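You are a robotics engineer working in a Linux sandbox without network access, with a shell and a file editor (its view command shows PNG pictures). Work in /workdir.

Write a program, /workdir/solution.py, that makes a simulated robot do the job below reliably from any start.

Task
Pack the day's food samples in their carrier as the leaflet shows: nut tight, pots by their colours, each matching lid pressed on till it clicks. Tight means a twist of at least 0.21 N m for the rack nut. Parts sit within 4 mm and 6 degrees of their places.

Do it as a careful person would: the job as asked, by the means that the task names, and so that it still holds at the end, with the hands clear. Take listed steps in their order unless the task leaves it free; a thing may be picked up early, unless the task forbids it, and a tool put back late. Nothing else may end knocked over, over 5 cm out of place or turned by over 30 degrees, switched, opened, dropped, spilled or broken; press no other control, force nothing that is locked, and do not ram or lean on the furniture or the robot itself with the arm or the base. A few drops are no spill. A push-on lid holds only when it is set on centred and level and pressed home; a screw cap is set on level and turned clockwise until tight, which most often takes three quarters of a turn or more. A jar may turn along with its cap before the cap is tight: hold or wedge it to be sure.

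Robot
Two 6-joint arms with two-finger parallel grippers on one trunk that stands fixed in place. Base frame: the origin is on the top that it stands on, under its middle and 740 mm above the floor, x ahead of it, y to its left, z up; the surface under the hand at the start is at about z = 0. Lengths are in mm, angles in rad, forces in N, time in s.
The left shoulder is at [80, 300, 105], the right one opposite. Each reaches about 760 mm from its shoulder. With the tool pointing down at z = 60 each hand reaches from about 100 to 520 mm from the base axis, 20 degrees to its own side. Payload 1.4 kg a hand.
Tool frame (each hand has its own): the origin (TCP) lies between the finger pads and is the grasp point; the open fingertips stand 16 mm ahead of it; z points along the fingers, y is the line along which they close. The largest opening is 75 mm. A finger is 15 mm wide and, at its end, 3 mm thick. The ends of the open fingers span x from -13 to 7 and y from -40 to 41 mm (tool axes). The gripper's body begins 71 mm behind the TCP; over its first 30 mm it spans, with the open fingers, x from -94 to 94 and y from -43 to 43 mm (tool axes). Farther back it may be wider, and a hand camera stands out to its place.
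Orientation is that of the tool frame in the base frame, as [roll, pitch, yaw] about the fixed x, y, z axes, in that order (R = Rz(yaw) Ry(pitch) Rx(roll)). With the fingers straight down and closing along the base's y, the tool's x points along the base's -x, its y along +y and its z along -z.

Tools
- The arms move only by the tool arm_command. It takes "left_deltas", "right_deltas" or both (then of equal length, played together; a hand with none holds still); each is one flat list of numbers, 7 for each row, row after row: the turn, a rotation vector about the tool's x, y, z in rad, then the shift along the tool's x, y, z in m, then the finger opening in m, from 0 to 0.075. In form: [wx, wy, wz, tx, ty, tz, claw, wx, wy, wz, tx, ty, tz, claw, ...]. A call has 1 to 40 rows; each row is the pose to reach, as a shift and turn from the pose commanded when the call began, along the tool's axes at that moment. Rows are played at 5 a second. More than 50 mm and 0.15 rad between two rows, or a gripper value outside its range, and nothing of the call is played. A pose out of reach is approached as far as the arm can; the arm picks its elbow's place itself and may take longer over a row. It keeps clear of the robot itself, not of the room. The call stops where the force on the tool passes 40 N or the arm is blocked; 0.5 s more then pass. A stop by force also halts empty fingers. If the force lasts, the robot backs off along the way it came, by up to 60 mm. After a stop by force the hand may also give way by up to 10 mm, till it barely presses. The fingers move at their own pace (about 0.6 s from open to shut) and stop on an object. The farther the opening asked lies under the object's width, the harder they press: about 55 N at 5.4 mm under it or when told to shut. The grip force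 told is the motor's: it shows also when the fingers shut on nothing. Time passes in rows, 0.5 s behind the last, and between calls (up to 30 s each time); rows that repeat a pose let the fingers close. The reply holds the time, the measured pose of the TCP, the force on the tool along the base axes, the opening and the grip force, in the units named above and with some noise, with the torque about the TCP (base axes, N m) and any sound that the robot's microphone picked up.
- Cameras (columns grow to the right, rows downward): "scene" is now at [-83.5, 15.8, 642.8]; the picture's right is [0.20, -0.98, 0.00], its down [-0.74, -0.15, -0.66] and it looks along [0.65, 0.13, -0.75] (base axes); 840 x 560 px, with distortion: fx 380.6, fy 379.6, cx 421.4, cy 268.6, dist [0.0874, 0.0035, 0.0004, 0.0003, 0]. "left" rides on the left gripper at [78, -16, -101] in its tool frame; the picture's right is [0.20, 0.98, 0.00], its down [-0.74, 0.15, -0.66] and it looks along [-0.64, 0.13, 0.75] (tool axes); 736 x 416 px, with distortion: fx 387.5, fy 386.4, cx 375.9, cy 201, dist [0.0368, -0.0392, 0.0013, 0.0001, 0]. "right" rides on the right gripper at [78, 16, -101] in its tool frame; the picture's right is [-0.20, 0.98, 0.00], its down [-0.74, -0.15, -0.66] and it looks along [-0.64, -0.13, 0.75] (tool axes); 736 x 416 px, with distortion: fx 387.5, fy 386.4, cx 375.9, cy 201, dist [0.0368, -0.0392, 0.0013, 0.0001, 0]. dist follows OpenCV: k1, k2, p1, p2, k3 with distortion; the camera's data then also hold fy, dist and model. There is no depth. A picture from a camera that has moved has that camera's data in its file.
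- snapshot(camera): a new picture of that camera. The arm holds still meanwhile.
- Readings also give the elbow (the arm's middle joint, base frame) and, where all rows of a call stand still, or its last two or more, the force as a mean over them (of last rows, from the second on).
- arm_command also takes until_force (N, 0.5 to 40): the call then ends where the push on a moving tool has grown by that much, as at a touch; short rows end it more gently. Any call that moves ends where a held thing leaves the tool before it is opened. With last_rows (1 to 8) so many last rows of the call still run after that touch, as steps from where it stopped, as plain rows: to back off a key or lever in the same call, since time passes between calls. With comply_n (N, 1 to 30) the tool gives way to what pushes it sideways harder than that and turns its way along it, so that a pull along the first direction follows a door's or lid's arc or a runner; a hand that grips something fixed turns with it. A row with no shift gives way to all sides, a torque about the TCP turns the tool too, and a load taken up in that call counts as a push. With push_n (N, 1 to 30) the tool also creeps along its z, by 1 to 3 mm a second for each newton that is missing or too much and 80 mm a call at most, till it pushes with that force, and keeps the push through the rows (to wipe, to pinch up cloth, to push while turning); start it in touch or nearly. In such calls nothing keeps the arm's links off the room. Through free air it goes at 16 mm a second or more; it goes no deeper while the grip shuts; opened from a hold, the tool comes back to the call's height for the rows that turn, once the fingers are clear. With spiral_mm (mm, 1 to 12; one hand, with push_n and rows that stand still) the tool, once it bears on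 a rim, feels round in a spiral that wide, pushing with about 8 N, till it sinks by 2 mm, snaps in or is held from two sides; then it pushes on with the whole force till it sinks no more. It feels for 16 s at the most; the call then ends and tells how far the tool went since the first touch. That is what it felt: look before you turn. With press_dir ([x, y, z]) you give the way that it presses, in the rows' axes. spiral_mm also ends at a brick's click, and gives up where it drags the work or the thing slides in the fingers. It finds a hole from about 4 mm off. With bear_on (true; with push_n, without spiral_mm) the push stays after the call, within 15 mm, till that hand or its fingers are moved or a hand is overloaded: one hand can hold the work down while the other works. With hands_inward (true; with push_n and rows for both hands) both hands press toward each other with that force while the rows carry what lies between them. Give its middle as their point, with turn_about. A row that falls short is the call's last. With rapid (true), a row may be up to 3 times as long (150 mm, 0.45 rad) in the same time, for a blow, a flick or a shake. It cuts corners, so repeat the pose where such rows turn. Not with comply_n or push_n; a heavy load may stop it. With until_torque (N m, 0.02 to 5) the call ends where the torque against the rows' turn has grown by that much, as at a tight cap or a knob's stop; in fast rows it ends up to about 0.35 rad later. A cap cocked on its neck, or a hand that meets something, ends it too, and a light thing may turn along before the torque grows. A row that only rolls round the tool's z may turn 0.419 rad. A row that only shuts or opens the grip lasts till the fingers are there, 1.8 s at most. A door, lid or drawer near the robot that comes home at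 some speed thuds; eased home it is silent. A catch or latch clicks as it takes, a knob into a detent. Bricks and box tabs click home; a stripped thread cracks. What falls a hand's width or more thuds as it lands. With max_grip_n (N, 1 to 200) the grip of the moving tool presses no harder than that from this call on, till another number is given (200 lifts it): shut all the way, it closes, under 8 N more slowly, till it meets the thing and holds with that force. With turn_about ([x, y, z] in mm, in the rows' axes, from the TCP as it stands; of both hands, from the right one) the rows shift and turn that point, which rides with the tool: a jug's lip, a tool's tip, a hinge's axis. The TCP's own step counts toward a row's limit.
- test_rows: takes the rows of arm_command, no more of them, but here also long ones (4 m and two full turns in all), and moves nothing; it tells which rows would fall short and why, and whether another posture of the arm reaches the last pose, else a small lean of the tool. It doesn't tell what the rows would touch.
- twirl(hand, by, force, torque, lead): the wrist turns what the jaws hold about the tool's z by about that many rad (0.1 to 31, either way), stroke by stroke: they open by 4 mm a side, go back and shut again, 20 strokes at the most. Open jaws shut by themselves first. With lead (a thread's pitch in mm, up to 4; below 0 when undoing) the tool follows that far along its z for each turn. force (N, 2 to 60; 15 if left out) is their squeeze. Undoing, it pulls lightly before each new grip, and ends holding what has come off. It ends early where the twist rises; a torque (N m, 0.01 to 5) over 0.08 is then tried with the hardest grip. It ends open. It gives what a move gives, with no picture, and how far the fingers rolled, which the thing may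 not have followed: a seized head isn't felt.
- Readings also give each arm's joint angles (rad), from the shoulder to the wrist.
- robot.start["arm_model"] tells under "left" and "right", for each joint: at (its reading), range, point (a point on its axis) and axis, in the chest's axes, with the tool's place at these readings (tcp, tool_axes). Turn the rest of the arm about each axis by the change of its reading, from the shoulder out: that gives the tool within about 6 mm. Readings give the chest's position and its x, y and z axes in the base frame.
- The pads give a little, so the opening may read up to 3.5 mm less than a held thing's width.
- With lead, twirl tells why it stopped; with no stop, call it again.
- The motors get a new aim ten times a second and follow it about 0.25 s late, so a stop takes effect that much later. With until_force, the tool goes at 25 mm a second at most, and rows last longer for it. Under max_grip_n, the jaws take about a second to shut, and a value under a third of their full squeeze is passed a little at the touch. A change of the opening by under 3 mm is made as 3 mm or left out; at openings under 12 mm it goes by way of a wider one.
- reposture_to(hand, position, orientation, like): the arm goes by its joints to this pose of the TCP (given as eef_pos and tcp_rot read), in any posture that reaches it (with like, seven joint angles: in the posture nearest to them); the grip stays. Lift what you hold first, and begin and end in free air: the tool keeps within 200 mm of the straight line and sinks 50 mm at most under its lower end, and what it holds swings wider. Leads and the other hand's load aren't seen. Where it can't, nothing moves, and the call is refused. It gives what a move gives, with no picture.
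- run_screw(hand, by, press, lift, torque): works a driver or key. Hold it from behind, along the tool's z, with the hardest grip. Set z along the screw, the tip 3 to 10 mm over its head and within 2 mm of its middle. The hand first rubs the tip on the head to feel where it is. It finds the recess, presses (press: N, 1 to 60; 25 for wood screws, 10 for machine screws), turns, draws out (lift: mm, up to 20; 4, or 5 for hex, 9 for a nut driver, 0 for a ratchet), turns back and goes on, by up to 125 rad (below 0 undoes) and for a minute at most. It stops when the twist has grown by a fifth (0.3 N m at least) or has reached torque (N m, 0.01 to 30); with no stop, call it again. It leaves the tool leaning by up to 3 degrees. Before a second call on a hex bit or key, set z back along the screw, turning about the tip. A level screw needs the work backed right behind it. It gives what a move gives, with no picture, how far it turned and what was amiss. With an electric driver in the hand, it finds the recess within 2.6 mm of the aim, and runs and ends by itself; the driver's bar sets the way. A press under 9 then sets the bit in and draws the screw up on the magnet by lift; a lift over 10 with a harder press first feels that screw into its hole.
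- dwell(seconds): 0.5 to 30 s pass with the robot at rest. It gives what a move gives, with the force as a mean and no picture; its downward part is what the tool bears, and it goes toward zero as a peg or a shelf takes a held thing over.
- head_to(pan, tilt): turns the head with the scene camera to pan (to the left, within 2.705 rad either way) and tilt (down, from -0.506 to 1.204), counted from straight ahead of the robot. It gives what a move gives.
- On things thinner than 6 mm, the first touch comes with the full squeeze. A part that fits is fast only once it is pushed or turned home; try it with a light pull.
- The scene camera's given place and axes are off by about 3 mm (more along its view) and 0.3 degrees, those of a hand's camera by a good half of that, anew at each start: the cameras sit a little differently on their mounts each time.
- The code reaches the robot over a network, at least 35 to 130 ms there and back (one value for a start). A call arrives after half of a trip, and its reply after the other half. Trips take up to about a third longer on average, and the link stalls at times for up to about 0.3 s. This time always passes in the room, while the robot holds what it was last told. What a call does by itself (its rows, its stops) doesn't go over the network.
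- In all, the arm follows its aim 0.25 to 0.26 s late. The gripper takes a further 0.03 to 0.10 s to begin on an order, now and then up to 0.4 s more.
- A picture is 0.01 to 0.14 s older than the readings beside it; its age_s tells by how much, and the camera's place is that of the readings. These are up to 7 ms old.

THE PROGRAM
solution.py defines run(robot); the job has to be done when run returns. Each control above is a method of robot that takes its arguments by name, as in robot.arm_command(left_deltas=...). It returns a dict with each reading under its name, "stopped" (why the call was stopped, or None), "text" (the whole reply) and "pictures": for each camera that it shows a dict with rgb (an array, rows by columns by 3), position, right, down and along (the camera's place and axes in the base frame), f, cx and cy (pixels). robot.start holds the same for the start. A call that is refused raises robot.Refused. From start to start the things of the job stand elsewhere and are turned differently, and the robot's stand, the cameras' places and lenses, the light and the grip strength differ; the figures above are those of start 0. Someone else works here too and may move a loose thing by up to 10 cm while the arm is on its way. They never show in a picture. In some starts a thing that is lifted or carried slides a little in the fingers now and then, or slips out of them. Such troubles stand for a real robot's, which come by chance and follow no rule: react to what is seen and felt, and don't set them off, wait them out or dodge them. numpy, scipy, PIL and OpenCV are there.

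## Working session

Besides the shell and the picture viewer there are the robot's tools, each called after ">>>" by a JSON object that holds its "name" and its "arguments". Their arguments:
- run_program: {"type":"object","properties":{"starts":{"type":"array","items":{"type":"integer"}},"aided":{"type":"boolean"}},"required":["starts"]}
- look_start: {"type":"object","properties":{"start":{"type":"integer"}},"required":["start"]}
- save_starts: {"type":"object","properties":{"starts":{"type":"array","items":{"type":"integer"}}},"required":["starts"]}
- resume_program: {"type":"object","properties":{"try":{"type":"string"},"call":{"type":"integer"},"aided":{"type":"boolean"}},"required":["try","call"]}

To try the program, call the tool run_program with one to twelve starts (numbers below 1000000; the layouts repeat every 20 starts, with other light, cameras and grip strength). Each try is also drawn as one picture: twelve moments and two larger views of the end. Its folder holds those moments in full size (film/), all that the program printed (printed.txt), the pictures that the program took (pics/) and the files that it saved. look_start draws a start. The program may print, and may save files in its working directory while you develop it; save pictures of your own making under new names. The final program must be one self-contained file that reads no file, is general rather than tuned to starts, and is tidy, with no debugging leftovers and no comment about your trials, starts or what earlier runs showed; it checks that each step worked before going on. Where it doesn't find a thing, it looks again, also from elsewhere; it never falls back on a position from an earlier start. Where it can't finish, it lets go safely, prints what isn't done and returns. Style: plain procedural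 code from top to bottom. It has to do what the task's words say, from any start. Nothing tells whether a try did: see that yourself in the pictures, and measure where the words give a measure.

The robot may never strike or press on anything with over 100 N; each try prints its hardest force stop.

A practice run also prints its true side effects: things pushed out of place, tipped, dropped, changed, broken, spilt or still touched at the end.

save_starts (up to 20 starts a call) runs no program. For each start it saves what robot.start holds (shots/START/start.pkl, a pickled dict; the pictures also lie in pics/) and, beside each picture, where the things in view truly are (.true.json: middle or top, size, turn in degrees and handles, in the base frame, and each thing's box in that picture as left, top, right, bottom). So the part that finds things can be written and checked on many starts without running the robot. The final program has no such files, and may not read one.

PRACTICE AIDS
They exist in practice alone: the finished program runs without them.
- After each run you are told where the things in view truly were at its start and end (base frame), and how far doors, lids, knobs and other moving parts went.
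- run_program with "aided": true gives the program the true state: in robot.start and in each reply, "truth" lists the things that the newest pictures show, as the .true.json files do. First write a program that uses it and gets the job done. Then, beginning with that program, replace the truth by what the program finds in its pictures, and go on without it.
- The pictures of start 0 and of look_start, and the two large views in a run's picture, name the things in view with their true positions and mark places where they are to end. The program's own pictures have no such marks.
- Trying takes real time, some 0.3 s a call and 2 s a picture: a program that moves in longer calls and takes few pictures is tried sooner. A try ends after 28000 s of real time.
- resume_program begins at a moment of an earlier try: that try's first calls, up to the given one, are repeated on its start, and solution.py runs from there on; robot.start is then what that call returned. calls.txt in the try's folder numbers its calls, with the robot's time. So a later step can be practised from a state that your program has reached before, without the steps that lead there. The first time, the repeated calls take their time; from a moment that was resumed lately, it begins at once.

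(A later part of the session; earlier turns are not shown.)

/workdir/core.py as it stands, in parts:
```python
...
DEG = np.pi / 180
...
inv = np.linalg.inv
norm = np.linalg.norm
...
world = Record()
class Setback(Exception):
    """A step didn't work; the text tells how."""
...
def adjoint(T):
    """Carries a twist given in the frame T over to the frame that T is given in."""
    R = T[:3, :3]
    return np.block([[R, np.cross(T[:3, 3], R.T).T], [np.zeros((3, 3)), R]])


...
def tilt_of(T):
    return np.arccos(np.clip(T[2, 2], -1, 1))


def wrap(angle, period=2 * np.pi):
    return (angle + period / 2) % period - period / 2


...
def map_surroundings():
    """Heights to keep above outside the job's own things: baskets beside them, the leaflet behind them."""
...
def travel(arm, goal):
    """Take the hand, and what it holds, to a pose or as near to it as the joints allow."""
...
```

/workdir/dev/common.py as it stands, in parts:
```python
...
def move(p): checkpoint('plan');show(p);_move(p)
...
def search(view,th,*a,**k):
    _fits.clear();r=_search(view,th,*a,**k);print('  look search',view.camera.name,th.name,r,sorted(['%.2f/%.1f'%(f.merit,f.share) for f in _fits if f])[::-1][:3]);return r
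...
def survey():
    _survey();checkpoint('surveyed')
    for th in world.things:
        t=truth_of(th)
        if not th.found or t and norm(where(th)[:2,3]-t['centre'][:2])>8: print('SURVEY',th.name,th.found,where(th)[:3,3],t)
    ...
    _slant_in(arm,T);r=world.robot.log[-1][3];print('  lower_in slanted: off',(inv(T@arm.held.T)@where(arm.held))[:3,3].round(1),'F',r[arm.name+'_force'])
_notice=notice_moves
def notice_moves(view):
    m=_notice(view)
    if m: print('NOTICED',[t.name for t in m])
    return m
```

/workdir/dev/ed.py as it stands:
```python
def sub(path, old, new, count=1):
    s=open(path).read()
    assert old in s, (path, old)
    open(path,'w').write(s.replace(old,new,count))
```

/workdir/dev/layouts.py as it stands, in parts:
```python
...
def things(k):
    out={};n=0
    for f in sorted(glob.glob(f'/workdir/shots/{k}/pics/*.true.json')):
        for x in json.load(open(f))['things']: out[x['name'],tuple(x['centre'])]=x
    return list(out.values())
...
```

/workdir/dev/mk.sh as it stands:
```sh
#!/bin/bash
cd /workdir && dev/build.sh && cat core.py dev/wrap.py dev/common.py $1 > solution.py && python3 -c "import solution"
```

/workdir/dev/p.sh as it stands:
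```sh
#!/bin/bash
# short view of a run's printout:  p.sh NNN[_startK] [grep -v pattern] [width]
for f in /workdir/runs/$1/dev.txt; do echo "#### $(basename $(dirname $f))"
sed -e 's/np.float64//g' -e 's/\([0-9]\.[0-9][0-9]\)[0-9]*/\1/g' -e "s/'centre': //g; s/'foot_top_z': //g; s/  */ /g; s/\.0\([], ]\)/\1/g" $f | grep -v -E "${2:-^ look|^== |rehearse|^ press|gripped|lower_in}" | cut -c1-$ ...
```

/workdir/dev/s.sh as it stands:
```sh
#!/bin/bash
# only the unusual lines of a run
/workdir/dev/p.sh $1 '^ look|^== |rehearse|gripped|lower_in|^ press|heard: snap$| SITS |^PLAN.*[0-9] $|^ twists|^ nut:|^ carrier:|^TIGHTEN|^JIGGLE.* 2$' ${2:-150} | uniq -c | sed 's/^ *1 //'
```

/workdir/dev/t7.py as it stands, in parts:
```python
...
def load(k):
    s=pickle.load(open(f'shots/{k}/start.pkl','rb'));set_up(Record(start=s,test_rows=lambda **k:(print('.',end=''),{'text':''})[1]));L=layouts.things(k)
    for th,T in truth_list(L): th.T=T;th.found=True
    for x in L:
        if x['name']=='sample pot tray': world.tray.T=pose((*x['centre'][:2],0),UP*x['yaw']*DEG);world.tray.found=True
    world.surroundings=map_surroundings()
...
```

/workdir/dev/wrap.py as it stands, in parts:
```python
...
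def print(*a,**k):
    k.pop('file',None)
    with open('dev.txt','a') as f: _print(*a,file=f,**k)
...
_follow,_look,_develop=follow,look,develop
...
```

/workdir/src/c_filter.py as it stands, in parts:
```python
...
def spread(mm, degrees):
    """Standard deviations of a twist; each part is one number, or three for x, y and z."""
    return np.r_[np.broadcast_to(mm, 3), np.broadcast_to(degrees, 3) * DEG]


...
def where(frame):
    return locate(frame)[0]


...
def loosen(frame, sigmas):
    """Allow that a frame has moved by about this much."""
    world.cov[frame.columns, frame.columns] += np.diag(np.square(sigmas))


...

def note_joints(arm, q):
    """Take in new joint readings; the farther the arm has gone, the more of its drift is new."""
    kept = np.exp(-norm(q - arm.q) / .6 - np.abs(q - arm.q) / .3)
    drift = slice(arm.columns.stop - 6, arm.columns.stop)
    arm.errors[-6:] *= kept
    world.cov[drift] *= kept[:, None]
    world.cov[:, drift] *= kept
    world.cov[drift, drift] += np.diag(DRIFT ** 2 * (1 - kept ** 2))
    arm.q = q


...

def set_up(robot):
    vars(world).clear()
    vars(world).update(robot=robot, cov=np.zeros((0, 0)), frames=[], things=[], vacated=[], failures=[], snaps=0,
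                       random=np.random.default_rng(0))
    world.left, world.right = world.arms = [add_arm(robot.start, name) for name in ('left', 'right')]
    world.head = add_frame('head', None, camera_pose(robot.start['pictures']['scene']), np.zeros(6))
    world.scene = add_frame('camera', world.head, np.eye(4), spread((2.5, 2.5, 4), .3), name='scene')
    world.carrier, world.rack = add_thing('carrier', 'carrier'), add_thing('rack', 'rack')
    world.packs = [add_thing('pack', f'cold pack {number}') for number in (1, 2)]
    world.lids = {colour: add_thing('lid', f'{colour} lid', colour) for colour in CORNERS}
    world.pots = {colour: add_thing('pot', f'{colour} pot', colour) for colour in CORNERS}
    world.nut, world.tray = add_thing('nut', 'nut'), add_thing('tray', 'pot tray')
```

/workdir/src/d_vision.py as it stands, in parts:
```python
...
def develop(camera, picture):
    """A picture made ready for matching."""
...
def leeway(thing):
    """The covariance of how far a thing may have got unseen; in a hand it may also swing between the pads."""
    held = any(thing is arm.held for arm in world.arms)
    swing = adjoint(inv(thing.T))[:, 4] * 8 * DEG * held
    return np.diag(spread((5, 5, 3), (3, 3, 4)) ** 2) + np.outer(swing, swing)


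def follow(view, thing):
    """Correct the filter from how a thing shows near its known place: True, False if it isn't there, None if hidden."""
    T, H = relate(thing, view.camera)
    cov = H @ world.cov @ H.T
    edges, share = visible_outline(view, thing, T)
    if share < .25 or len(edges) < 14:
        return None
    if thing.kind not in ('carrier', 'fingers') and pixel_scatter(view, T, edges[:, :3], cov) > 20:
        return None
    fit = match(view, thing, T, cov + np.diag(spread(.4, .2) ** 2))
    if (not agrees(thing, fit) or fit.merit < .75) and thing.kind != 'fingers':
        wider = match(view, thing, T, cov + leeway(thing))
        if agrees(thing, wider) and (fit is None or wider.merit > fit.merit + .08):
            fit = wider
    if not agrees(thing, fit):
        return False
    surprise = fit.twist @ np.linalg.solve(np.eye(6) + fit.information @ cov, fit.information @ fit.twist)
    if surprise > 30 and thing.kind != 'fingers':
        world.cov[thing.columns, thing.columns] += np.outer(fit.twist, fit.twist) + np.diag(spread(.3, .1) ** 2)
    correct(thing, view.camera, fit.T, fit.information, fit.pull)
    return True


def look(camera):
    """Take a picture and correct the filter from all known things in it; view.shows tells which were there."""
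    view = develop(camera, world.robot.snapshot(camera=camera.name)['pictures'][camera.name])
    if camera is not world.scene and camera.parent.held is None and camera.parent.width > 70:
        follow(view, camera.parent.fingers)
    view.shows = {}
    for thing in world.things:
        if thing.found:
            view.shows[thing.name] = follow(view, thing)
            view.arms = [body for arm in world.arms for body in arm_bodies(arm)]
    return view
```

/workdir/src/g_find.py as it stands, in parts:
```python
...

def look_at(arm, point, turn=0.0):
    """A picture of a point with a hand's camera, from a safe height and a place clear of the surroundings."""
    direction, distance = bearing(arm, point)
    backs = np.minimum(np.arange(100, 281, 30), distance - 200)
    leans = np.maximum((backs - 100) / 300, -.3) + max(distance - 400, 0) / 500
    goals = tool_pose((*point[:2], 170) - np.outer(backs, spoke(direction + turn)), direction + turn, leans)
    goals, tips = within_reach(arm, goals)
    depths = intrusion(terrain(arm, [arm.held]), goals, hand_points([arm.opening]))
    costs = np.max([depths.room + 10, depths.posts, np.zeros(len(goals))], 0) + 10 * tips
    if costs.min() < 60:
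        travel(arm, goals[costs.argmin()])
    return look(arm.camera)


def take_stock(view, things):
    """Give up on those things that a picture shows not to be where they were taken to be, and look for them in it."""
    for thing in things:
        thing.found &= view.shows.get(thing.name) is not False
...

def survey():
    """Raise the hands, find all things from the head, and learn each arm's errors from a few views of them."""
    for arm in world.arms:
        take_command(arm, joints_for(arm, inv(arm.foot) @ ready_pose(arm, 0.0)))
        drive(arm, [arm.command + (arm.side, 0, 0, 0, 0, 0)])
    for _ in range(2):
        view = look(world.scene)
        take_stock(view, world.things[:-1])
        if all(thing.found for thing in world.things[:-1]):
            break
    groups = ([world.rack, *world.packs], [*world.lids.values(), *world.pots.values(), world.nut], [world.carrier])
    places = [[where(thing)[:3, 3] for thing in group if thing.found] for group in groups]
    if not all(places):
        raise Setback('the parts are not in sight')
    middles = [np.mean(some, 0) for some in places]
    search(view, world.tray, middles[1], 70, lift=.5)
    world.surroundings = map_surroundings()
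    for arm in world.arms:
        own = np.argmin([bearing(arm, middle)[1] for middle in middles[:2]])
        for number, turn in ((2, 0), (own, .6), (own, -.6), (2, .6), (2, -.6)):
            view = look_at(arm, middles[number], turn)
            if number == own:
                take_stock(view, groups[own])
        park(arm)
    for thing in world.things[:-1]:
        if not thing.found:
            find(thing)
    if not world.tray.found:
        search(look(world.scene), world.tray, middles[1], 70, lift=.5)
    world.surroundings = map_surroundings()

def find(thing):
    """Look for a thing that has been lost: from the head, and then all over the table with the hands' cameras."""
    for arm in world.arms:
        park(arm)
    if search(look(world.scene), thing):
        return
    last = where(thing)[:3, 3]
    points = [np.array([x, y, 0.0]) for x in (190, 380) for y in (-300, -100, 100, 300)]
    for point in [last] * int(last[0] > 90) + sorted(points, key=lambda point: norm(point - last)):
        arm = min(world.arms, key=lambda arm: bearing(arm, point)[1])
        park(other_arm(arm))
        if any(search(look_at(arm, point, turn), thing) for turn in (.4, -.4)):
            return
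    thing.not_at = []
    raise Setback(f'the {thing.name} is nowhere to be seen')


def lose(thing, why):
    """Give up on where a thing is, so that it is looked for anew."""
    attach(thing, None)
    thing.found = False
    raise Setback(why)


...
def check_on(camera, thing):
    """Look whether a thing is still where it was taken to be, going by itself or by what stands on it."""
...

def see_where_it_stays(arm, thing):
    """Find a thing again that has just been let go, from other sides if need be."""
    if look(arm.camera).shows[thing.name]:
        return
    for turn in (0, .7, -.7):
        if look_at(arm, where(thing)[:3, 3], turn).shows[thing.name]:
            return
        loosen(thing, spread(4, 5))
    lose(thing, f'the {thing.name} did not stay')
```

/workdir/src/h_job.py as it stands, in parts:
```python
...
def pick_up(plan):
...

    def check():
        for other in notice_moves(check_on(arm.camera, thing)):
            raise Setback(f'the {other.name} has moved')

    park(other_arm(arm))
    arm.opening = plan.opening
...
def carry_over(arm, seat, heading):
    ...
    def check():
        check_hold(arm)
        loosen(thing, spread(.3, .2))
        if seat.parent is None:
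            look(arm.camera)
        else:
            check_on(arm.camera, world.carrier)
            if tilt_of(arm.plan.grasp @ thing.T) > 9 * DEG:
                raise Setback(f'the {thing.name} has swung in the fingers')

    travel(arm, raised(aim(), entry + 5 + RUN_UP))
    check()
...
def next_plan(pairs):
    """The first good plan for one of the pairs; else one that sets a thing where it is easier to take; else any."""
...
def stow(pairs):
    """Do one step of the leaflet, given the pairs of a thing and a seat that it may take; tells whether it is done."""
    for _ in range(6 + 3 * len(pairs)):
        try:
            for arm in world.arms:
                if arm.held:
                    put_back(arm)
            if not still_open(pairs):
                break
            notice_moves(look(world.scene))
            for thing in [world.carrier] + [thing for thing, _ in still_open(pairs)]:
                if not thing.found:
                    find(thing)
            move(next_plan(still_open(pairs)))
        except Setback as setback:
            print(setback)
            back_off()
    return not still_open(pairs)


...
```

```bash
cd /workdir; for k in 33 39; do dev/p.sh 026_start$k '^zzz' 200 | sed -n '/surveyed/,$p' | head -24; done; dev/s.sh 026_start4; dev/s.sh 026_start6; grep -h slanted runs/026*/dev.txt
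```

```text
== checkpoint 34 surveyed t=140 cpu 54
SURVEY carrier True [256.06 -23.87 5.62] {[307, -46, 53], 'yaw': 97, 'tilt': 0, [0, 105]}
SURVEY rack True [281.06 244.06 16.96] {[335, 220, 33], 'yaw': -90, 'tilt': 0, [12, 53]}
SURVEY cold pack 1 True [232.37 159.3 3.03] {[225, 220, 15], 'yaw': -90, 'tilt': 0, [4, 26]}
SURVEY cold pack 2 True [161.08 220.81 1.78] {[153, 220, 15], 'yaw': -90, 'tilt': 0, [4, 26]}
SURVEY red lid True [ 207.2 -200.85 3.96] {[225, -230, 10], 'yaw': -90, 'tilt': 0, [4, 16]}
SURVEY blue lid True [ 352.92 -166.14 3.98] {[370, -198, 10], 'yaw': 1, 'tilt': 0, [4, 16]}
SURVEY green lid True [ 344.67 -318.1 1.12] {[360, -350, 10], 'yaw': -90, 'tilt': 0, [4, 16]}
SURVEY red pot True [ 282.76 -339.72 11.88] {[290, -350, 37], 'yaw': -90, 'tilt': 0, [4, 70]}
SURVEY green pot True [ 243.77 -247.31 6.94] {[290, -270, 37], 'yaw': -90, 'tilt': 0, [4, 70]}
 look 35 scene: !!carrier 0.08/1 0,0 | !!rack 0.27/1 0,0 | cp1 0.64/0.9 0.3,0.1 | cp2 0.95/1 0,0 | !!rlid 0.60/0.8 0,0 | !!blid 0.31/1 0,0 | !!glid 0.52/0.8 0,0 | ylid 1.00/0.8 0.4,0.1 | rpot 0.85/1 0
 look search scene rack True ['0.94/1.0', '0.94/1.0', '0.54/0.9']
 look search scene red lid True ['1.00/0.8', '1.00/0.8', '0.49/0.8']
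 look search scene blue lid True ['1.00/1.0', '1.00/1.0', '1.00/1.0']
 look search scene green lid True ['1.00/0.9', '1.00/0.9', '1.00/0.9']
 look search scene green pot True ['0.94/1.0', '0.94/1.0', '0.94/1.0']
NOTICED ['rack', 'red lid', 'blue lid', 'green lid', 'green pot']
== checkpoint 35 plan t=140 cpu 64
PLAN cold pack 1 left open 68 lean 10 shift 34 z26 pick r245 h -45 put r427 h -27 cost 3.1 tip 4 top 150 
 look 38 left: !!cp1 0.05/0.4 0,0.0
 look search left cold pack 1 False []
the cold pack 1 has gone
 look 40 scene: !!carrier 0.07/0.9 0,0 | cp2 0.89/1 0,0 | rlid 1.00/1 0.3,0 | blid 1.00/1 0.1,0.2 | glid 1.00/0.9 0.3,0.1 | ylid 1.00/0.8 0.4,0.1 | rpot 0.87/1 0.3,0.2 | bpot 0.85/1 0,0 | gpot 0.93/1 
FIND cold pack 1
== checkpoint 33 surveyed t=137 cpu 44
SURVEY red lid True [ 202.15 -228.12 1.84] {[225, -230, 10], 'yaw': -90, 'tilt': 0, [4, 16]}
SURVEY blue lid True [ 336.43 -217.21 2.7 ] {[360, -220, 10], 'yaw': -90, 'tilt': 0, [4, 16]}
SURVEY green lid True [ 334.74 -345.63 2.74] {[360, -350, 10], 'yaw': -90, 'tilt': 0, [4, 16]}
SURVEY red pot True [ 290.75 -340.68 10.53] {[290, -350, 37], 'yaw': -90, 'tilt': 0, [4, 70]}
SURVEY yellow pot True [ 272.7 -259.42 4.1 ] {[160, -350, 37], 'yaw': -90, 'tilt': 0, [4, 70]}
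 look 34 scene: carrier 0.95/1 0.2,0 | rack 0.95/1 0.1,0 | cp1 0.76/1 0.1,0 | cp2 0.79/1 0,0 | !!rlid 0.40/1 0,0 | !!blid 0.54/1 0,0 | glid 0.98/0.8 29.5,1.2 | ylid 0.96/0.8 0.1,0.1 | rpot 0.94/1 0,0 
 look search scene red lid True ['1.00/1.0', '1.00/1.0', '1.00/1.0']
 look search scene blue lid True ['1.00/1.0', '1.00/1.0', '1.00/1.0']
 look search scene yellow pot True ['0.86/1.0', '0.85/1.0', '0.63/0.8']
NOTICED ['red lid', 'blue lid', 'yellow pot']
== checkpoint 34 plan t=137 cpu 55
PLAN cold pack 1 left open 57 lean -5 shift 19 z25 pick r194 h -60 put r437 h-100 cost 5.3 tip 8 top 150 
 look 37 left: rack 1.00/0.5 19,1.6 | !!cp1 0.55/0.6 0,0 | cp2 1.00/0.4 22.5,0.7
 look search left cold pack 1 True ['1.00/0.6', '0.61/0.8', '0.44/0.6']
the cold pack 1 has moved
 look 39 scene: carrier 0.96/1 0.1,0 | rack 0.64/0.3 6.9,1.3 | !!cp1 0.49/1 0,0 | cp2 0.78/0.9 21.8,0.5 | rlid 1.00/1 0.2,0.1 | blid 1.00/1 0,0.1 | glid 0.98/0.9 0.2,0 | ylid 0.96/0.8 0.1,0 | rpot 0.9
 look search scene cold pack 1 True ['0.79/0.8', '0.73/1.0', '0.45/0.9']
NOTICED ['cold pack 1']
== checkpoint 39 plan t=168 cpu 71
PLAN cold pack 2 left open 68 lean 0 shift 24 z25 pick r124 h -52 put r436 h-100 cost 2.3 tip 12 top 162 
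 look 41 left: rack 0.97/0.3 8.2,1.2 | !!cp1 0.57/0.6 0,0 | cp2 1.00/0.6 19.1,0.4
the cold pack 2 has moved
 look 43 scene: carrier 0.96/1 0.1,0 | rack 0.87/0.3 17.8,2.1 | !!cp1 0.61/0.3 0,0 | cp2 0.76/0.5 23.5,1.7 | rlid 1.00/1 0.2,0.1 | blid 1.00/1 0,0.1 | glid 1.00/0.9 0.1,0 | ylid 0.96/0.8 0.1,0 | rpot 
#### 026_start4
The carrier is packed.
END calls 407 t 1087.5 cpu 137
#### 026_start6
the cold pack 2 has moved
JIGGLE cold pack 2 4
The carrier is packed.
END calls 454 t 1195.3 cpu 144
  lower_in slanted: off [-1.1  0.2 27.3] F [-2.3, 3.0, -2.4]
  lower_in slanted: off [-0.9  0.2 25.5] F [0.0, 2.1, -2.6]
  lower_in slanted: off [ 0.3  2.6 26.6] F [-2.3, 2.9, -2.6]
  lower_in slanted: off [ 0.9  3.3 25.4] F [0.2, -0.1, -1.6]
```

```bash
cd /workdir; for k in 33 39; do dev/p.sh 026_start$k '^zzz' 260 | sed -n '1,/surveyed/p' | grep -v "search scene"; done; dev/p.sh 024_start33 '^zzz' 260 | sed -n '1,/surveyed/p' | grep -v "search scene"
```

```text
#### 026_start33
 look 5 scene: 
 look 8 left: fingers 0.97/1 1,0.1 | carrier 0.86/0.7 59.5,2.2 | !!rack 0.19/0.7 0,0 | !!cp1 0.09/0.6 0,0 | !!blid 0.07/0.8 0,0.0
 look 10 left: fingers 0.96/1 0,0.1 | !!rack 0.19/0.9 0,0 | !!cp1 0.04/0.8 0,0.0
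 look search left rack True ['0.96/0.8', '0.51/0.8', '0.29/0.5']
 look search left cold pack 1 False ['0.13/0.6', '0.12/0.9', '0.09/0.7']
 look 12 left: fingers 0.96/1 0,0 | carrier 0.98/0.4 12.2,0.4 | rack 1.00/0.8 13.9,0.7 | cp2 1.00/0.3 25.3,0.8
 look search left cold pack 1 False ['0.10/0.4', '0.09/0.4', '0.08/0.6']
 look 14 left: fingers 0.99/1 0,0 | carrier 0.89/0.7 16,0.5 | rack 0.70/0.5 15.2,0.9 | !!rlid 0.05/0.9 0,0 | !!ylid 0.09/0.4 0,0 | !!rpot 0.06/0.5 0,0 | !!gpot 0.41/1 0,0 | !!nut 0.23/1 0,0.0
 look 16 left: fingers 0.96/1 0,0 | carrier 0.88/0.9 8.5,0.6 | !!rlid 0.07/0.6 0,0 | !!blid 0.24/0.4 0,0 | !!glid 0.15/0.7 0,0 | !!ylid 0.22/1 0,0 | gpot 0.75/0.4 17.7,4.1 | !!ptray 0.30/0.2 0,0.0
 look 21 right: fingers 0.89/1 2.9,0.1 | carrier 0.88/0.7 44,3 | rack 0.88/0.3 9,1.9 | !!blid 0.16/0.9 0,0 | !!gpot 0.10/0.3 0,0 | ptray 0.72/0.3 19.7,4.5
 look 23 right: fingers 0.97/1 0,0 | !!rlid 0.14/0.8 0,0 | !!blid 0.14/1 0,0 | !!glid 0.53/0.8 0,0 | !!ylid 0.08/0.3 0,0 | !!rpot 0.15/1 0,0 | !!gpot 0.07/0.9 0,0 | ptray 0.77/0.3 11.2,5.2
 look search right red lid True ['0.79/0.8', '0.67/0.8', '0.30/1.0']
 look search right blue lid True ['0.94/1.0', '0.93/1.0', '0.92/1.0']
 look search right green lid True ['0.79/0.9', '0.75/0.9', '0.71/0.9']
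 look search right yellow lid False ['0.33/1.0', '0.31/1.0', '0.13/1.0']
 look search right red pot True ['0.76/1.0', '0.12/1.0']
 look search right green pot True ['0.69/1.0', '0.40/0.2', '0.04/0.8']
 look 25 right: fingers 0.99/1 0,0 | blid 0.85/1 3.5,0.5 | glid 0.85/1 3.8,2.9 | rpot 0.78/1 2.6,3.2 | gpot 0.52/0.8 1.5,3.3 | !!ypot 0.13/0.5 0,0 | ptray 0.90/0.3 4.6,3.1
 look search right yellow lid False ['1.00/0.4', '0.44/0.3', '0.23/1.0']
 look search right yellow pot False []
 look 27 right: fingers 0.97/1 0,0 | carrier 0.92/0.8 12.3,0.4 | rack 1.00/0.4 7.9,1.2 | !!cp2 0.94/0.2 0,0 | !!blid 0.00/0.3 0,0.0
 look 29 right: fingers 0.97/1 0,0 | carrier 0.92/0.6 7.8,0.4 | rack 0.96/0.4 6.3,0.6 | cp2 1.00/0.2 12.5,2.9 | !!rlid 0.38/0.4 0,0 | !!blid 0.17/0.7 0,0 | !!glid 0.10/0.3 0,0 | gpot 0.62/0.8 30.6,6.6
FIND cold pack 1
== checkpoint 31 find t=140 cpu 46
 look 32 scene: !!carrier 0.07/1 0,0 | !!rack 0.37/1 0,0 | cp2 0.71/1 22.7,3.1 | !!rlid 0.54/0.8 0,0 | !!blid 0.33/1 0,0 | !!glid 0.34/1 0,0 | !!rpot 0.25/1 0,0 | bpot 0.82/1 0,0 | !!gpot 0.09/1 0,0 | nut 0.97/1 0,0 | !!ptray 0.31/0.6 0,0.0
 cold pack 1: true [225, 220] z[4, 26] yaw -90 tilt 0 est [232.2 158.8 3.4] yaw 89.3
FIND yellow lid
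== checkpoint 32 find t=140 cpu 49
 look 33 scene: !!carrier 0.09/1 0,0 | !!rack 0.27/0.9 0,0 | cp1 0.66/0.9 0.3,0.2 | cp2 0.93/1 5.2,0.4 | !!rlid 0.25/0.8 0,0 | !!blid 0.18/1 0,0 | !!glid 0.37/1 0,0 | rpot 0.51/1 24.7,3.7 | bpot 0.84/1 0,0 | !!gpot 0.10/1 0,0 | nut 0.97/1 0,0 | !!ptray 0.53/0.
 yellow lid: true [225, -315] z[4, 16] yaw -90 tilt 0 est [ 227.1 -316.7 4.6] yaw 135.7
FIND yellow pot
== checkpoint 33 find t=140 cpu 51
 look 34 scene: !!carrier 0.09/1 0,0 | !!rack 0.28/1 0,0 | cp1 0.65/0.9 0.3,0.1 | cp2 0.94/1 0,0 | !!rlid 0.39/0.8 0,0 | !!blid 0.37/1 0,0 | !!glid 0.38/1 0,0 | ylid 1.00/0.8 0.6,0.1 | rpot 0.79/1 1.1,0.2 | bpot 0.84/1 0,0 | !!gpot 0.08/1 0,0 | nut 0.97/1 0,0 
 yellow pot: true [160, -350] z[4, 70] yaw -90 tilt 0 est [ 161.5 -351. 5. ] yaw 126.4
== checkpoint 34 surveyed t=140 cpu 54
#### 026_start39
 look 5 scene: 
 look 8 left: fingers 0.96/1 5.1,0.2 | carrier 0.89/0.8 28,4.9 | !!rack 0.59/0.3 0,0 | !!rlid 0.07/0.6 0,0 | blid 1.00/1 26.7,1.3 | !!glid 0.09/0.5 0,0 | !!rpot 0.01/0.5 0,0 | gpot 0.79/0.7 23.8,4.1 | ptray 0.71/0.4 16.5,6.7
 look 10 left: fingers 0.96/1 0,0 | rack 0.99/0.8 26.5,0.9 | cp1 1.00/0.3 25.5,1.5
 look 12 left: fingers 0.97/1 0,0 | carrier 0.92/0.3 11.8,0.5 | rack 0.89/0.9 8.1,0.9 | cp1 0.93/0.4 7.7,2.1
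 look 14 left: fingers 1.00/1 0,0 | carrier 0.86/0.8 13.4,0.3 | rack 0.97/0.5 17.9,0.5 | cp1 1.00/0.3 16.3,2.7 | rlid 0.88/0.8 32.1,1.6 | !!ylid 0.12/0.6 0,0 | rpot 0.51/0.6 25.5,5 | gpot 0.81/1 9.9,3.5 | !!nut 0.25/1 0,0.0
 look 16 left: fingers 0.93/1 0,0 | carrier 0.90/0.7 6.9,0.3 | rlid 0.95/0.6 3,0.2 | blid 0.90/1 5.6,0.5 | !!glid 0.52/1 0,0 | !!ylid 0.31/1 0,0 | rpot 0.88/0.2 6,2.1 | !!bpot 0.19/0.8 0,0 | gpot 0.83/1 0.2,0.1 | !!nut 0.29/0.3 0,0 | ptray 0.67/0.4 13.2,2.7
 look 21 right: fingers 0.96/1 2.8,0.2 | carrier 0.93/0.8 26.7,4 | rack 0.84/0.6 3,0.3 | blid 1.00/1 4.7,0.2 | gpot 0.82/0.3 0.4,0.6 | ptray 1.00/0.3 10.2,4.1
 look 23 right: fingers 0.95/1 0,0 | blid 0.94/1 25,1.2 | !!glid 0.46/1 0,0 | rpot 0.94/0.6 26.8,2 | gpot 0.76/1 21.8,1.7 | ptray 1.00/0.4 20.1,3.6
 look search right green lid True ['0.96/0.7', '0.87/0.7', '0.70/0.8']
 look 25 right: fingers 0.97/1 0,0 | blid 0.94/0.8 7.8,1 | glid 0.89/0.9 0.8,0.3 | !!ylid 0.00/0.4 0,0 | rpot 0.76/0.9 1.4,0.1 | !!gpot 0.38/0.6 0,0 | !!ypot 0.21/0.6 0,0 | ptray 0.91/0.4 0.7,0.2
 look search right yellow lid False ['0.16/1.0', '0.15/0.7', '0.14/1.0']
 look search right green pot False ['0.38/0.6', '0.05/0.7', '0.04/0.3']
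 look search right yellow pot True ['0.61/0.6', '0.08/0.7', '0.04/0.4']
 look 27 right: fingers 0.99/1 0,0 | carrier 0.78/0.7 3.5,0.3 | rack 0.96/0.9 1.6,0.2 | cp1 0.97/0.8 3.6,3.3
 look 29 right: fingers 0.96/1 0,0 | carrier 0.92/0.9 0.7,0.3 | rack 0.97/0.3 1.4,0.3 | cp1 0.88/0.5 2.4,0.3 | rlid 0.94/0.8 0.3,0.2 | blid 0.97/1 11,1.7 | glid 0.81/0.4 10.4,0.5 | !!bpot 0.19/0.5 0,0 | !!ypot 0.28/1 0,0 | !!nut 0.23/1 0,0 | ptray 0.80/0.4 3,1
FIND yellow lid
== checkpoint 31 find t=137 cpu 40
 look 32 scene: !!carrier 0.25/1 0,0 | rack 0.89/1 25,1.4 | cp1 0.75/1 27.2,1.3 | cp2 0.78/1 0.1,0.1 | !!rlid 0.37/1 0,0 | !!blid 0.56/1 0,0 | !!glid 0.29/1 0,0 | rpot 0.94/1 19.2,3.7 | bpot 0.69/1 0,0 | !!ypot 0.35/1 0,0 | nut 0.97/1 0,0 | !!ptray 0.56/0.8 0,
 yellow lid: true [225, -315] z[4, 16] yaw -90 tilt 0 est [ 232.7 -312.8 4. ] yaw 136.7
FIND green pot
== checkpoint 32 find t=137 cpu 42
 look 33 scene: carrier 0.97/1 27.2,0.6 | rack 0.96/1 0.2,0 | cp1 0.78/1 0.1,0 | cp2 0.78/1 0,0 | !!rlid 0.41/1 0,0 | !!blid 0.43/1 0,0 | !!glid 0.44/0.8 0,0 | ylid 0.96/0.8 0,0.1 | rpot 0.94/1 0.1,0 | bpot 0.69/1 0,0 | !!ypot 0.34/1 0,0 | nut 0.97/1 0,0 | !!p
 green pot: true [290, -270] z[4, 70] yaw -90 tilt 0 est [ 297.5 -267.8 4.4] yaw 146.3
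== checkpoint 33 surveyed t=137 cpu 44
#### 024_start33
 look 5 scene: 
 look 8 left: fingers 0.96/1 1,0.1 | carrier 0.90/0.8 13.4,1.8 | rack 1.00/0.6 0.8,0.1 | blid 0.98/0.8 0.4,0 | bpot 0.94/0.3 0.5,0.1 | nut 0.98/0.8 0.1,0 | ptray 1.00/0.4 0.5,0.1
 look 10 left: fingers 0.93/1 0.1,0.1 | rack 0.99/0.9 5.5,0.5 | cp1 0.95/0.6 0.6,0.1
 look 12 left: fingers 0.97/1 0,0 | carrier 0.94/0.4 2,0.3 | rack 1.00/0.9 0.3,0 | cp1 0.88/0.5 0.3,0.0
 look 14 left: fingers 0.99/1 0,0 | carrier 0.94/0.7 1.5,0.1 | rack 0.98/0.7 0.8,0.1 | cp1 1.00/0.6 0,0 | rlid 0.98/1 0.1,0 | ylid 1.00/0.6 0.2,0.1 | rpot 0.79/0.4 0.6,0 | gpot 0.82/0.7 0.3,0.1 | nut 0.97/1 0,0.0
 look 16 left: fingers 0.95/1 0,0 | carrier 0.87/0.9 0.5,0.1 | rlid 0.98/1 0.5,0 | blid 0.98/0.7 0.3,0 | glid 0.98/1 0.1,0 | ylid 0.98/1 0.1,0 | gpot 0.80/0.7 0.1,0 | ptray 1.00/0.3 0.1,0.1
 look 21 right: fingers 0.92/1 2.9,0.1 | carrier 0.85/0.7 16.2,3 | rack 0.90/0.3 0.5,0.1 | cp2 1.00/0.6 0.4,0.2 | blid 1.00/1 0.4,0.1 | gpot 0.71/0.3 0.2,0 | ptray 0.92/0.3 0.2,0.2
 look 23 right: fingers 0.99/1 0.1,0 | rlid 1.00/0.6 5.6,0.4 | blid 0.94/1 0.4,0.1 | glid 0.94/0.8 0.4,0.1 | rpot 0.75/0.8 0.6,0 | gpot 0.79/1 0.1,0.1 | ptray 0.92/0.4 5.5,1.1
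 look 25 right: fingers 0.93/1 0,0 | blid 0.92/1 1,0 | glid 0.90/1 0.8,0.2 | ylid 0.91/0.8 0.4,0.1 | rpot 0.75/0.8 0,0.1 | gpot 0.75/1 0.2,0.1 | ypot 0.81/0.5 0.4,0 | ptray 0.79/0.4 0.3,0.2
 look 27 right: fingers 0.99/1 0,0 | carrier 0.92/0.8 2.4,0.3 | rack 0.99/0.5 0.4,0.1 | cp1 1.00/0.6 0.2,0.0
 look 29 right: fingers 0.96/1 0,0 | carrier 0.93/0.7 0.6,0.1 | cp1 1.00/0.6 0.6,0.1 | cp2 1.00/0.3 0.2,0.1 | rlid 0.98/1 0.4,0.1 | blid 1.00/0.6 0.4,0 | ylid 1.00/0.3 0.2,0.1 | gpot 0.88/0.8 0,0.1 | ptray 0.81/0.4 2.2,1.3
== checkpoint 31 surveyed t=122 cpu 28
```

```bash
cd /workdir; cat > /tmp/e2.py <<'E'
import sys; sys.path.insert(0,'/workdir/dev')
from ed import sub
sub('src/d_vision.py','''    """The covariance of how far a thing may have got unseen; in a hand it may also swing between the pads."""
    held = any(thing is arm.held for arm in world.arms)
    swing = adjoint(inv(thing.T))[:, 4] * 8 * DEG * held
''','''    """The covariance of how far a thing may have got unseen: little in the carrier; in a hand it may also swing."""
    if stands_on(thing.parent, world.carrier):
        return np.diag(spread(1.5, 1.5) ** 2)
    swing = adjoint(inv(thing.T))[:, 4] * 8 * DEG * (thing.parent is not None)
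''')
sub('src/c_filter.py','''def note_joints(arm, q):''','''def stands_on(frame, other):
    """Whether a frame is the other one or moves with it."""
    return frame is other or frame is not None and stands_on(frame.parent, other)


def note_joints(arm, q):''')
sub('src/d_vision.py','''    surprise = fit.twist''','''    if view.camera is world.scene and norm(fit.twist[:3]) < 6:
        return True  # the head's pictures repeat their errors, so they count only where something has changed
    surprise = fit.twist''')
s=open('src/g_find.py').read()
a=s.index('def notice_moves');b=s.index('def see_where_it_stays')
s=s[:a]+'''def is_missed(view, thing):
    """Whether a picture misses a thing at its place, going by the thing and by all that stands on it."""
    answers = [view.shows.get(other.name) for other in world.things if stands_on(other, thing)]
    return not view.shows[thing.name] and answers.count(False) > answers.count(True)


def keep_track(camera, needed=None):
    """Take a picture, find again the loose things that it misses, and return those that have moved.

    It is a setback if the needed thing is gone.
    """
    places = [(thing, where(thing)[:3, 3]) for thing in world.things[:-1]
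              if thing.found and (thing.parent is None or thing is needed)]
    view = look(camera)
    for thing, place in places:
        if is_missed(view, thing) and not search(view, thing, place, 130) and thing is needed:
            thing.not_at.append(place[:2])
            if not search(look(world.scene), thing, place, 130):
                lose(thing, f'the {thing.name} has gone')
    return [thing for thing, place in places if norm(where(thing)[:3, 3] - place) > 12]


'''+s[b:]
open('src/g_find.py','w').write(s)
sub('src/g_find.py','''def look_at(arm, point, turn=0.0):
    """A picture of a point with a hand's camera, from a safe height and a place clear of the surroundings."""''','''def hover(arm, point, turn):
    """Point a hand's camera at a point, from a safe height and a place clear of the surroundings."""''')
sub('src/g_find.py','''        travel(arm, goals[costs.argmin()])
    return look(arm.camera)
''','''        travel(arm, goals[costs.argmin()])


def look_at(arm, point, turn):
    hover(arm, point, turn)
    return look(arm.camera)
''')
sub('src/g_find.py','''    world.surroundings = map_surroundings()
    for arm in world.arms:
        own''','''    world.surroundings, moved = map_surroundings(), []
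    for arm in world.arms:
        own''')
sub('src/g_find.py','''            view = look_at(arm, middles[number], turn)
            if number == own:''','''            hover(arm, middles[number], turn)
            moved += keep_track(world.scene)  # else a thing's move would be put down to the arm's errors
            if len(moved) > 3:
                raise Setback('the cameras disagree')
            view = look(arm.camera)
            if number == own:''')
sub('src/g_find.py','''def find(thing):''','''def get_bearings(robot):
    """Set up and survey, from scratch again if that goes wrong."""
    for _ in range(3):
        set_up(robot)
        try:
            return survey()
        except Setback as setback:
            print(setback)
    raise Setback('the work place cannot be made out')


def find(thing):''')
sub('src/g_find.py','''        if look_at(arm, where(thing)[:3, 3], turn).shows[thing.name]:
            return
        loosen(thing, spread(4, 5))
''','''        loosen(thing, spread(3, 4))
        if look_at(arm, where(thing)[:3, 3], turn).shows[thing.name]:
            return
''')
sub('src/h_job.py','notice_moves(check_on(arm.camera, thing))','keep_track(arm.camera, thing)')
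sub('src/h_job.py','''        else:
            check_on(arm.camera, world.carrier)
            if tilt_of(arm.plan.grasp @ thing.T) > 9 * DEG:
                raise Setback(f'the {thing.name} has swung in the fingers')
''','''        elif any(other is world.carrier for other in keep_track(arm.camera, world.carrier)):
            raise Setback('the carrier has moved')
        elif tilt_of(arm.plan.grasp @ thing.T) > 9 * DEG:
            raise Setback(f'the {thing.name} has swung in the fingers')
''')
sub('src/h_job.py','''            notice_moves(look(world.scene))
''','''            keep_track(world.scene)
''')
sub('src/h_job.py','''            move(next_plan(''','''            world.surroundings = np.minimum(world.surroundings, map_surroundings())
            move(next_plan(''')
sub('src/h_job.py','''    set_up(robot)
    try:
        survey()
''','''    try:
        get_bearings(robot)
''')
sub('src/h_job.py','''    def check():
        look(arm.camera)

    park''','''    def check():
        if any(other is world.carrier for other in keep_track(arm.camera, world.carrier)):
            raise Setback('the carrier has moved')

    park''')
sub('dev/common.py','''_notice=notice_moves
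def notice_moves(view):
    m=_notice(view)''','''_notice=keep_track
def keep_track(*a):
    m=_notice(*a)''')
E
python3 /tmp/e2.py && dev/mk.sh dev/x0.py; cat > /tmp/q8.py <<'E'
import pickle
for k in (33,39):
    for n,name,kw,r in pickle.load(open(f'runs/026_start{k}/log.pkl','rb'))[:12]:
        print(k,n,name,r.get('clock'),[t['centre'] for t in r.get('truth') or [] if 'carrier' in t['name']],r.get('left_eef_pos'))
E
python3 /tmp/q8.py; dev/p.sh 026_start6 '^ look|^== |rehearse' | sed -n '/PLAN cold/,/PLAN rack/p'
```

```text
33 1 reposture_to 1.1 [[263.0, -19.0, 53.0]] [329.0, 295.4, 197.2]
33 2 arm_command 4.3 [[263.0, -19.0, 53.0]] [206.4, 526.9, 191.1]
33 3 reposture_to 5.4 [[263.0, -19.0, 53.0]] [206.6, 526.8, 191.1]
33 4 arm_command 8.5 [[263.0, -19.0, 53.0]] [206.5, 526.7, 191.0]
33 5 snapshot None [[263.0, -19.0, 53.0]] None
33 6 arm_command 40.8 [[293.0, -38.0, 53.0]] [204.6, 95.2, 172.5]
33 7 arm_command 43.0 [[307.0, -46.0, 53.0]] [195.2, 90.4, 171.3]
33 8 snapshot None [[307.0, -46.0, 53.0]] None
33 9 arm_command 49.6 [[307.0, -46.0, 53.0]] [293.4, 222.4, 165.9]
33 10 snapshot None [[307.0, -46.0, 53.0]] None
33 11 arm_command 59.2 [[307.0, -46.0, 53.0]] [288.5, 201.9, 171.0]
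33 12 snapshot None [[307.0, -46.0, 53.0]] None
39 1 reposture_to 1.1 [[255.0, -27.0, 53.0]] [331.7, 296.4, 198.1]
39 2 arm_command 4.3 [[255.0, -27.0, 53.0]] [203.7, 526.3, 189.2]
39 3 reposture_to 5.4 [[255.0, -27.0, 53.0]] [203.7, 526.3, 189.3]
39 4 arm_command 8.6 [[255.0, -27.0, 53.0]] [203.7, 526.4, 189.4]
39 5 snapshot None [[255.0, -27.0, 53.0]] None
39 6 arm_command 40.3 [[284.0, -34.0, 53.0]] [197.8, 90.1, 172.9]
39 7 arm_command 42.5 [[284.0, -34.0, 53.0]] [188.2, 84.5, 169.9]
39 8 snapshot None [[284.0, -34.0, 53.0]] None
39 9 arm_command 50.4 [[284.0, -34.0, 53.0]] [262.1, 242.1, 171.9]
39 10 snapshot None [[284.0, -34.0, 53.0]] None
39 11 arm_command 56.5 [[284.0, -34.0, 53.0]] [257.7, 234.1, 169.1]
39 12 snapshot None [[284.0, -34.0, 53.0]] None
PLAN cold pack 1 left open 68 lean 0 shift 24 z25 pick r221 h -76 put r409 h 42 cost 2.5 tip 6 top 146 
 gripped 49.3
 lower_in slanted: off [ 0.3 2.6 26.6] F [-2.3, 2.9, -2.6]
 lower_in left 10.8 off [-1.6 -1.6 10.8]
JIGGLE cold pack 1 2
 lower_in left -0.5 off [-0.6 -0.9 -0.5]
 placed [-0.3 0.1 -0.6] tilt 0.3 SITS cold pack 1: true [291, -16] z[10, 32] yaw -10 tilt 0
PLAN cold pack 2 left open 68 lean 0 shift 24 z25 pick r151 h -69 put r360 h 32 cost 1.1 tip 0 top 140 
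the cold pack 2 has moved
PLAN cold pack 2 left open 68 lean 0 shift 24 z25 pick r222 h -67 put r360 h 32 cost 1.4 tip 0 top 140 
 gripped 49.3
 lower_in slanted: off [ 0.9 3.3 25.4] F [0.2, -0.1, -1.6]
 lower_in left 11.1 off [-0.7 -1.5 11.1]
JIGGLE cold pack 2 2
 lower_in left 10.8 off [-0.4 -1. 10.8]
JIGGLE cold pack 2 4
 lower_in left 1 off [0. 0.9 1. ]
 placed [ 0.3 -0.2 -0.2] tilt 0.2 SITS cold pack 2: true [304, 63] z[10, 32] yaw -10 tilt 0
PLAN rack left open 46 lean 5 shift 0 z26 pick r324 h 35 put r364 h -20 cost 1.8 tip 0 top 145 
```

```bash
cd /workdir; cat > /tmp/e3.py <<'E'
import sys; sys.path.insert(0,'/workdir/dev')
from ed import sub
sub('src/d_vision.py','''def look(camera):
    """Take a picture and correct the filter from all known things in it; view.shows tells which were there."""
    view = develop(camera, world.robot.snapshot(camera=camera.name)['pictures'][camera.name])
    if camera is not world.scene and camera.parent.held is None and camera.parent.width > 70:
        follow(view, camera.parent.fingers)
''','''def take_picture(camera):
    return develop(camera, world.robot.snapshot(camera=camera.name)['pictures'][camera.name])


def take_in(view):
    """Correct the filter from all known things in a picture; view.shows tells which were there."""
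    hand = view.camera.parent
    if hand.kind == 'hand' and hand.held is None and hand.width > 70:
        follow(view, hand.fingers)
''')
s=open('src/d_vision.py').read().rstrip('\n')
open('src/d_vision.py','w').write(s+'''


def look(camera):
    return take_in(take_picture(camera))


''')
sub('src/g_find.py','''            moved += keep_track(world.scene)  # else a thing's move would be put down to the arm's errors
            if len(moved) > 3:
                raise Setback('the cameras disagree')
            view = look(arm.camera)
''','''            view = steady_look(arm.camera, moved)
''')
sub('src/g_find.py','''def survey():''','''def steady_look(camera, moved):
    """Look with a hand's camera while the head sees nothing move; else a move would be put down to the arm's errors."""
    while len(moved) < 5:
        view, moves = take_picture(camera), keep_track(world.scene)
        if not moves:
            return take_in(view)
        moved += moves
    raise Setback('the cameras disagree')


def survey():''')
sub('dev/wrap.py','''def look(camera):
    v=_look(camera); print('  look %d %s:'%(world.robot.n,camera.name),' | '.join(getattr(v,'note',[]))); return v''','''_take_in=take_in
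def take_in(v):
    v=_take_in(v); print('  look %d %s:'%(world.robot.n,v.camera.name),' | '.join(getattr(v,'note',[]))); return v''')
E
python3 /tmp/e3.py && dev/mk.sh dev/x0.py; tail -c 200 src/d_vision.py | cat -A | tail -5; head -3 src/e_move.py
```

```text
$
def look(camera):$
    return take_in(take_picture(camera))$
$
$
# ----------------------------------------------------------------------------------------- moving

# Where a descent begins, beside its line: so the joints that it doesn't use always come from one side.
```

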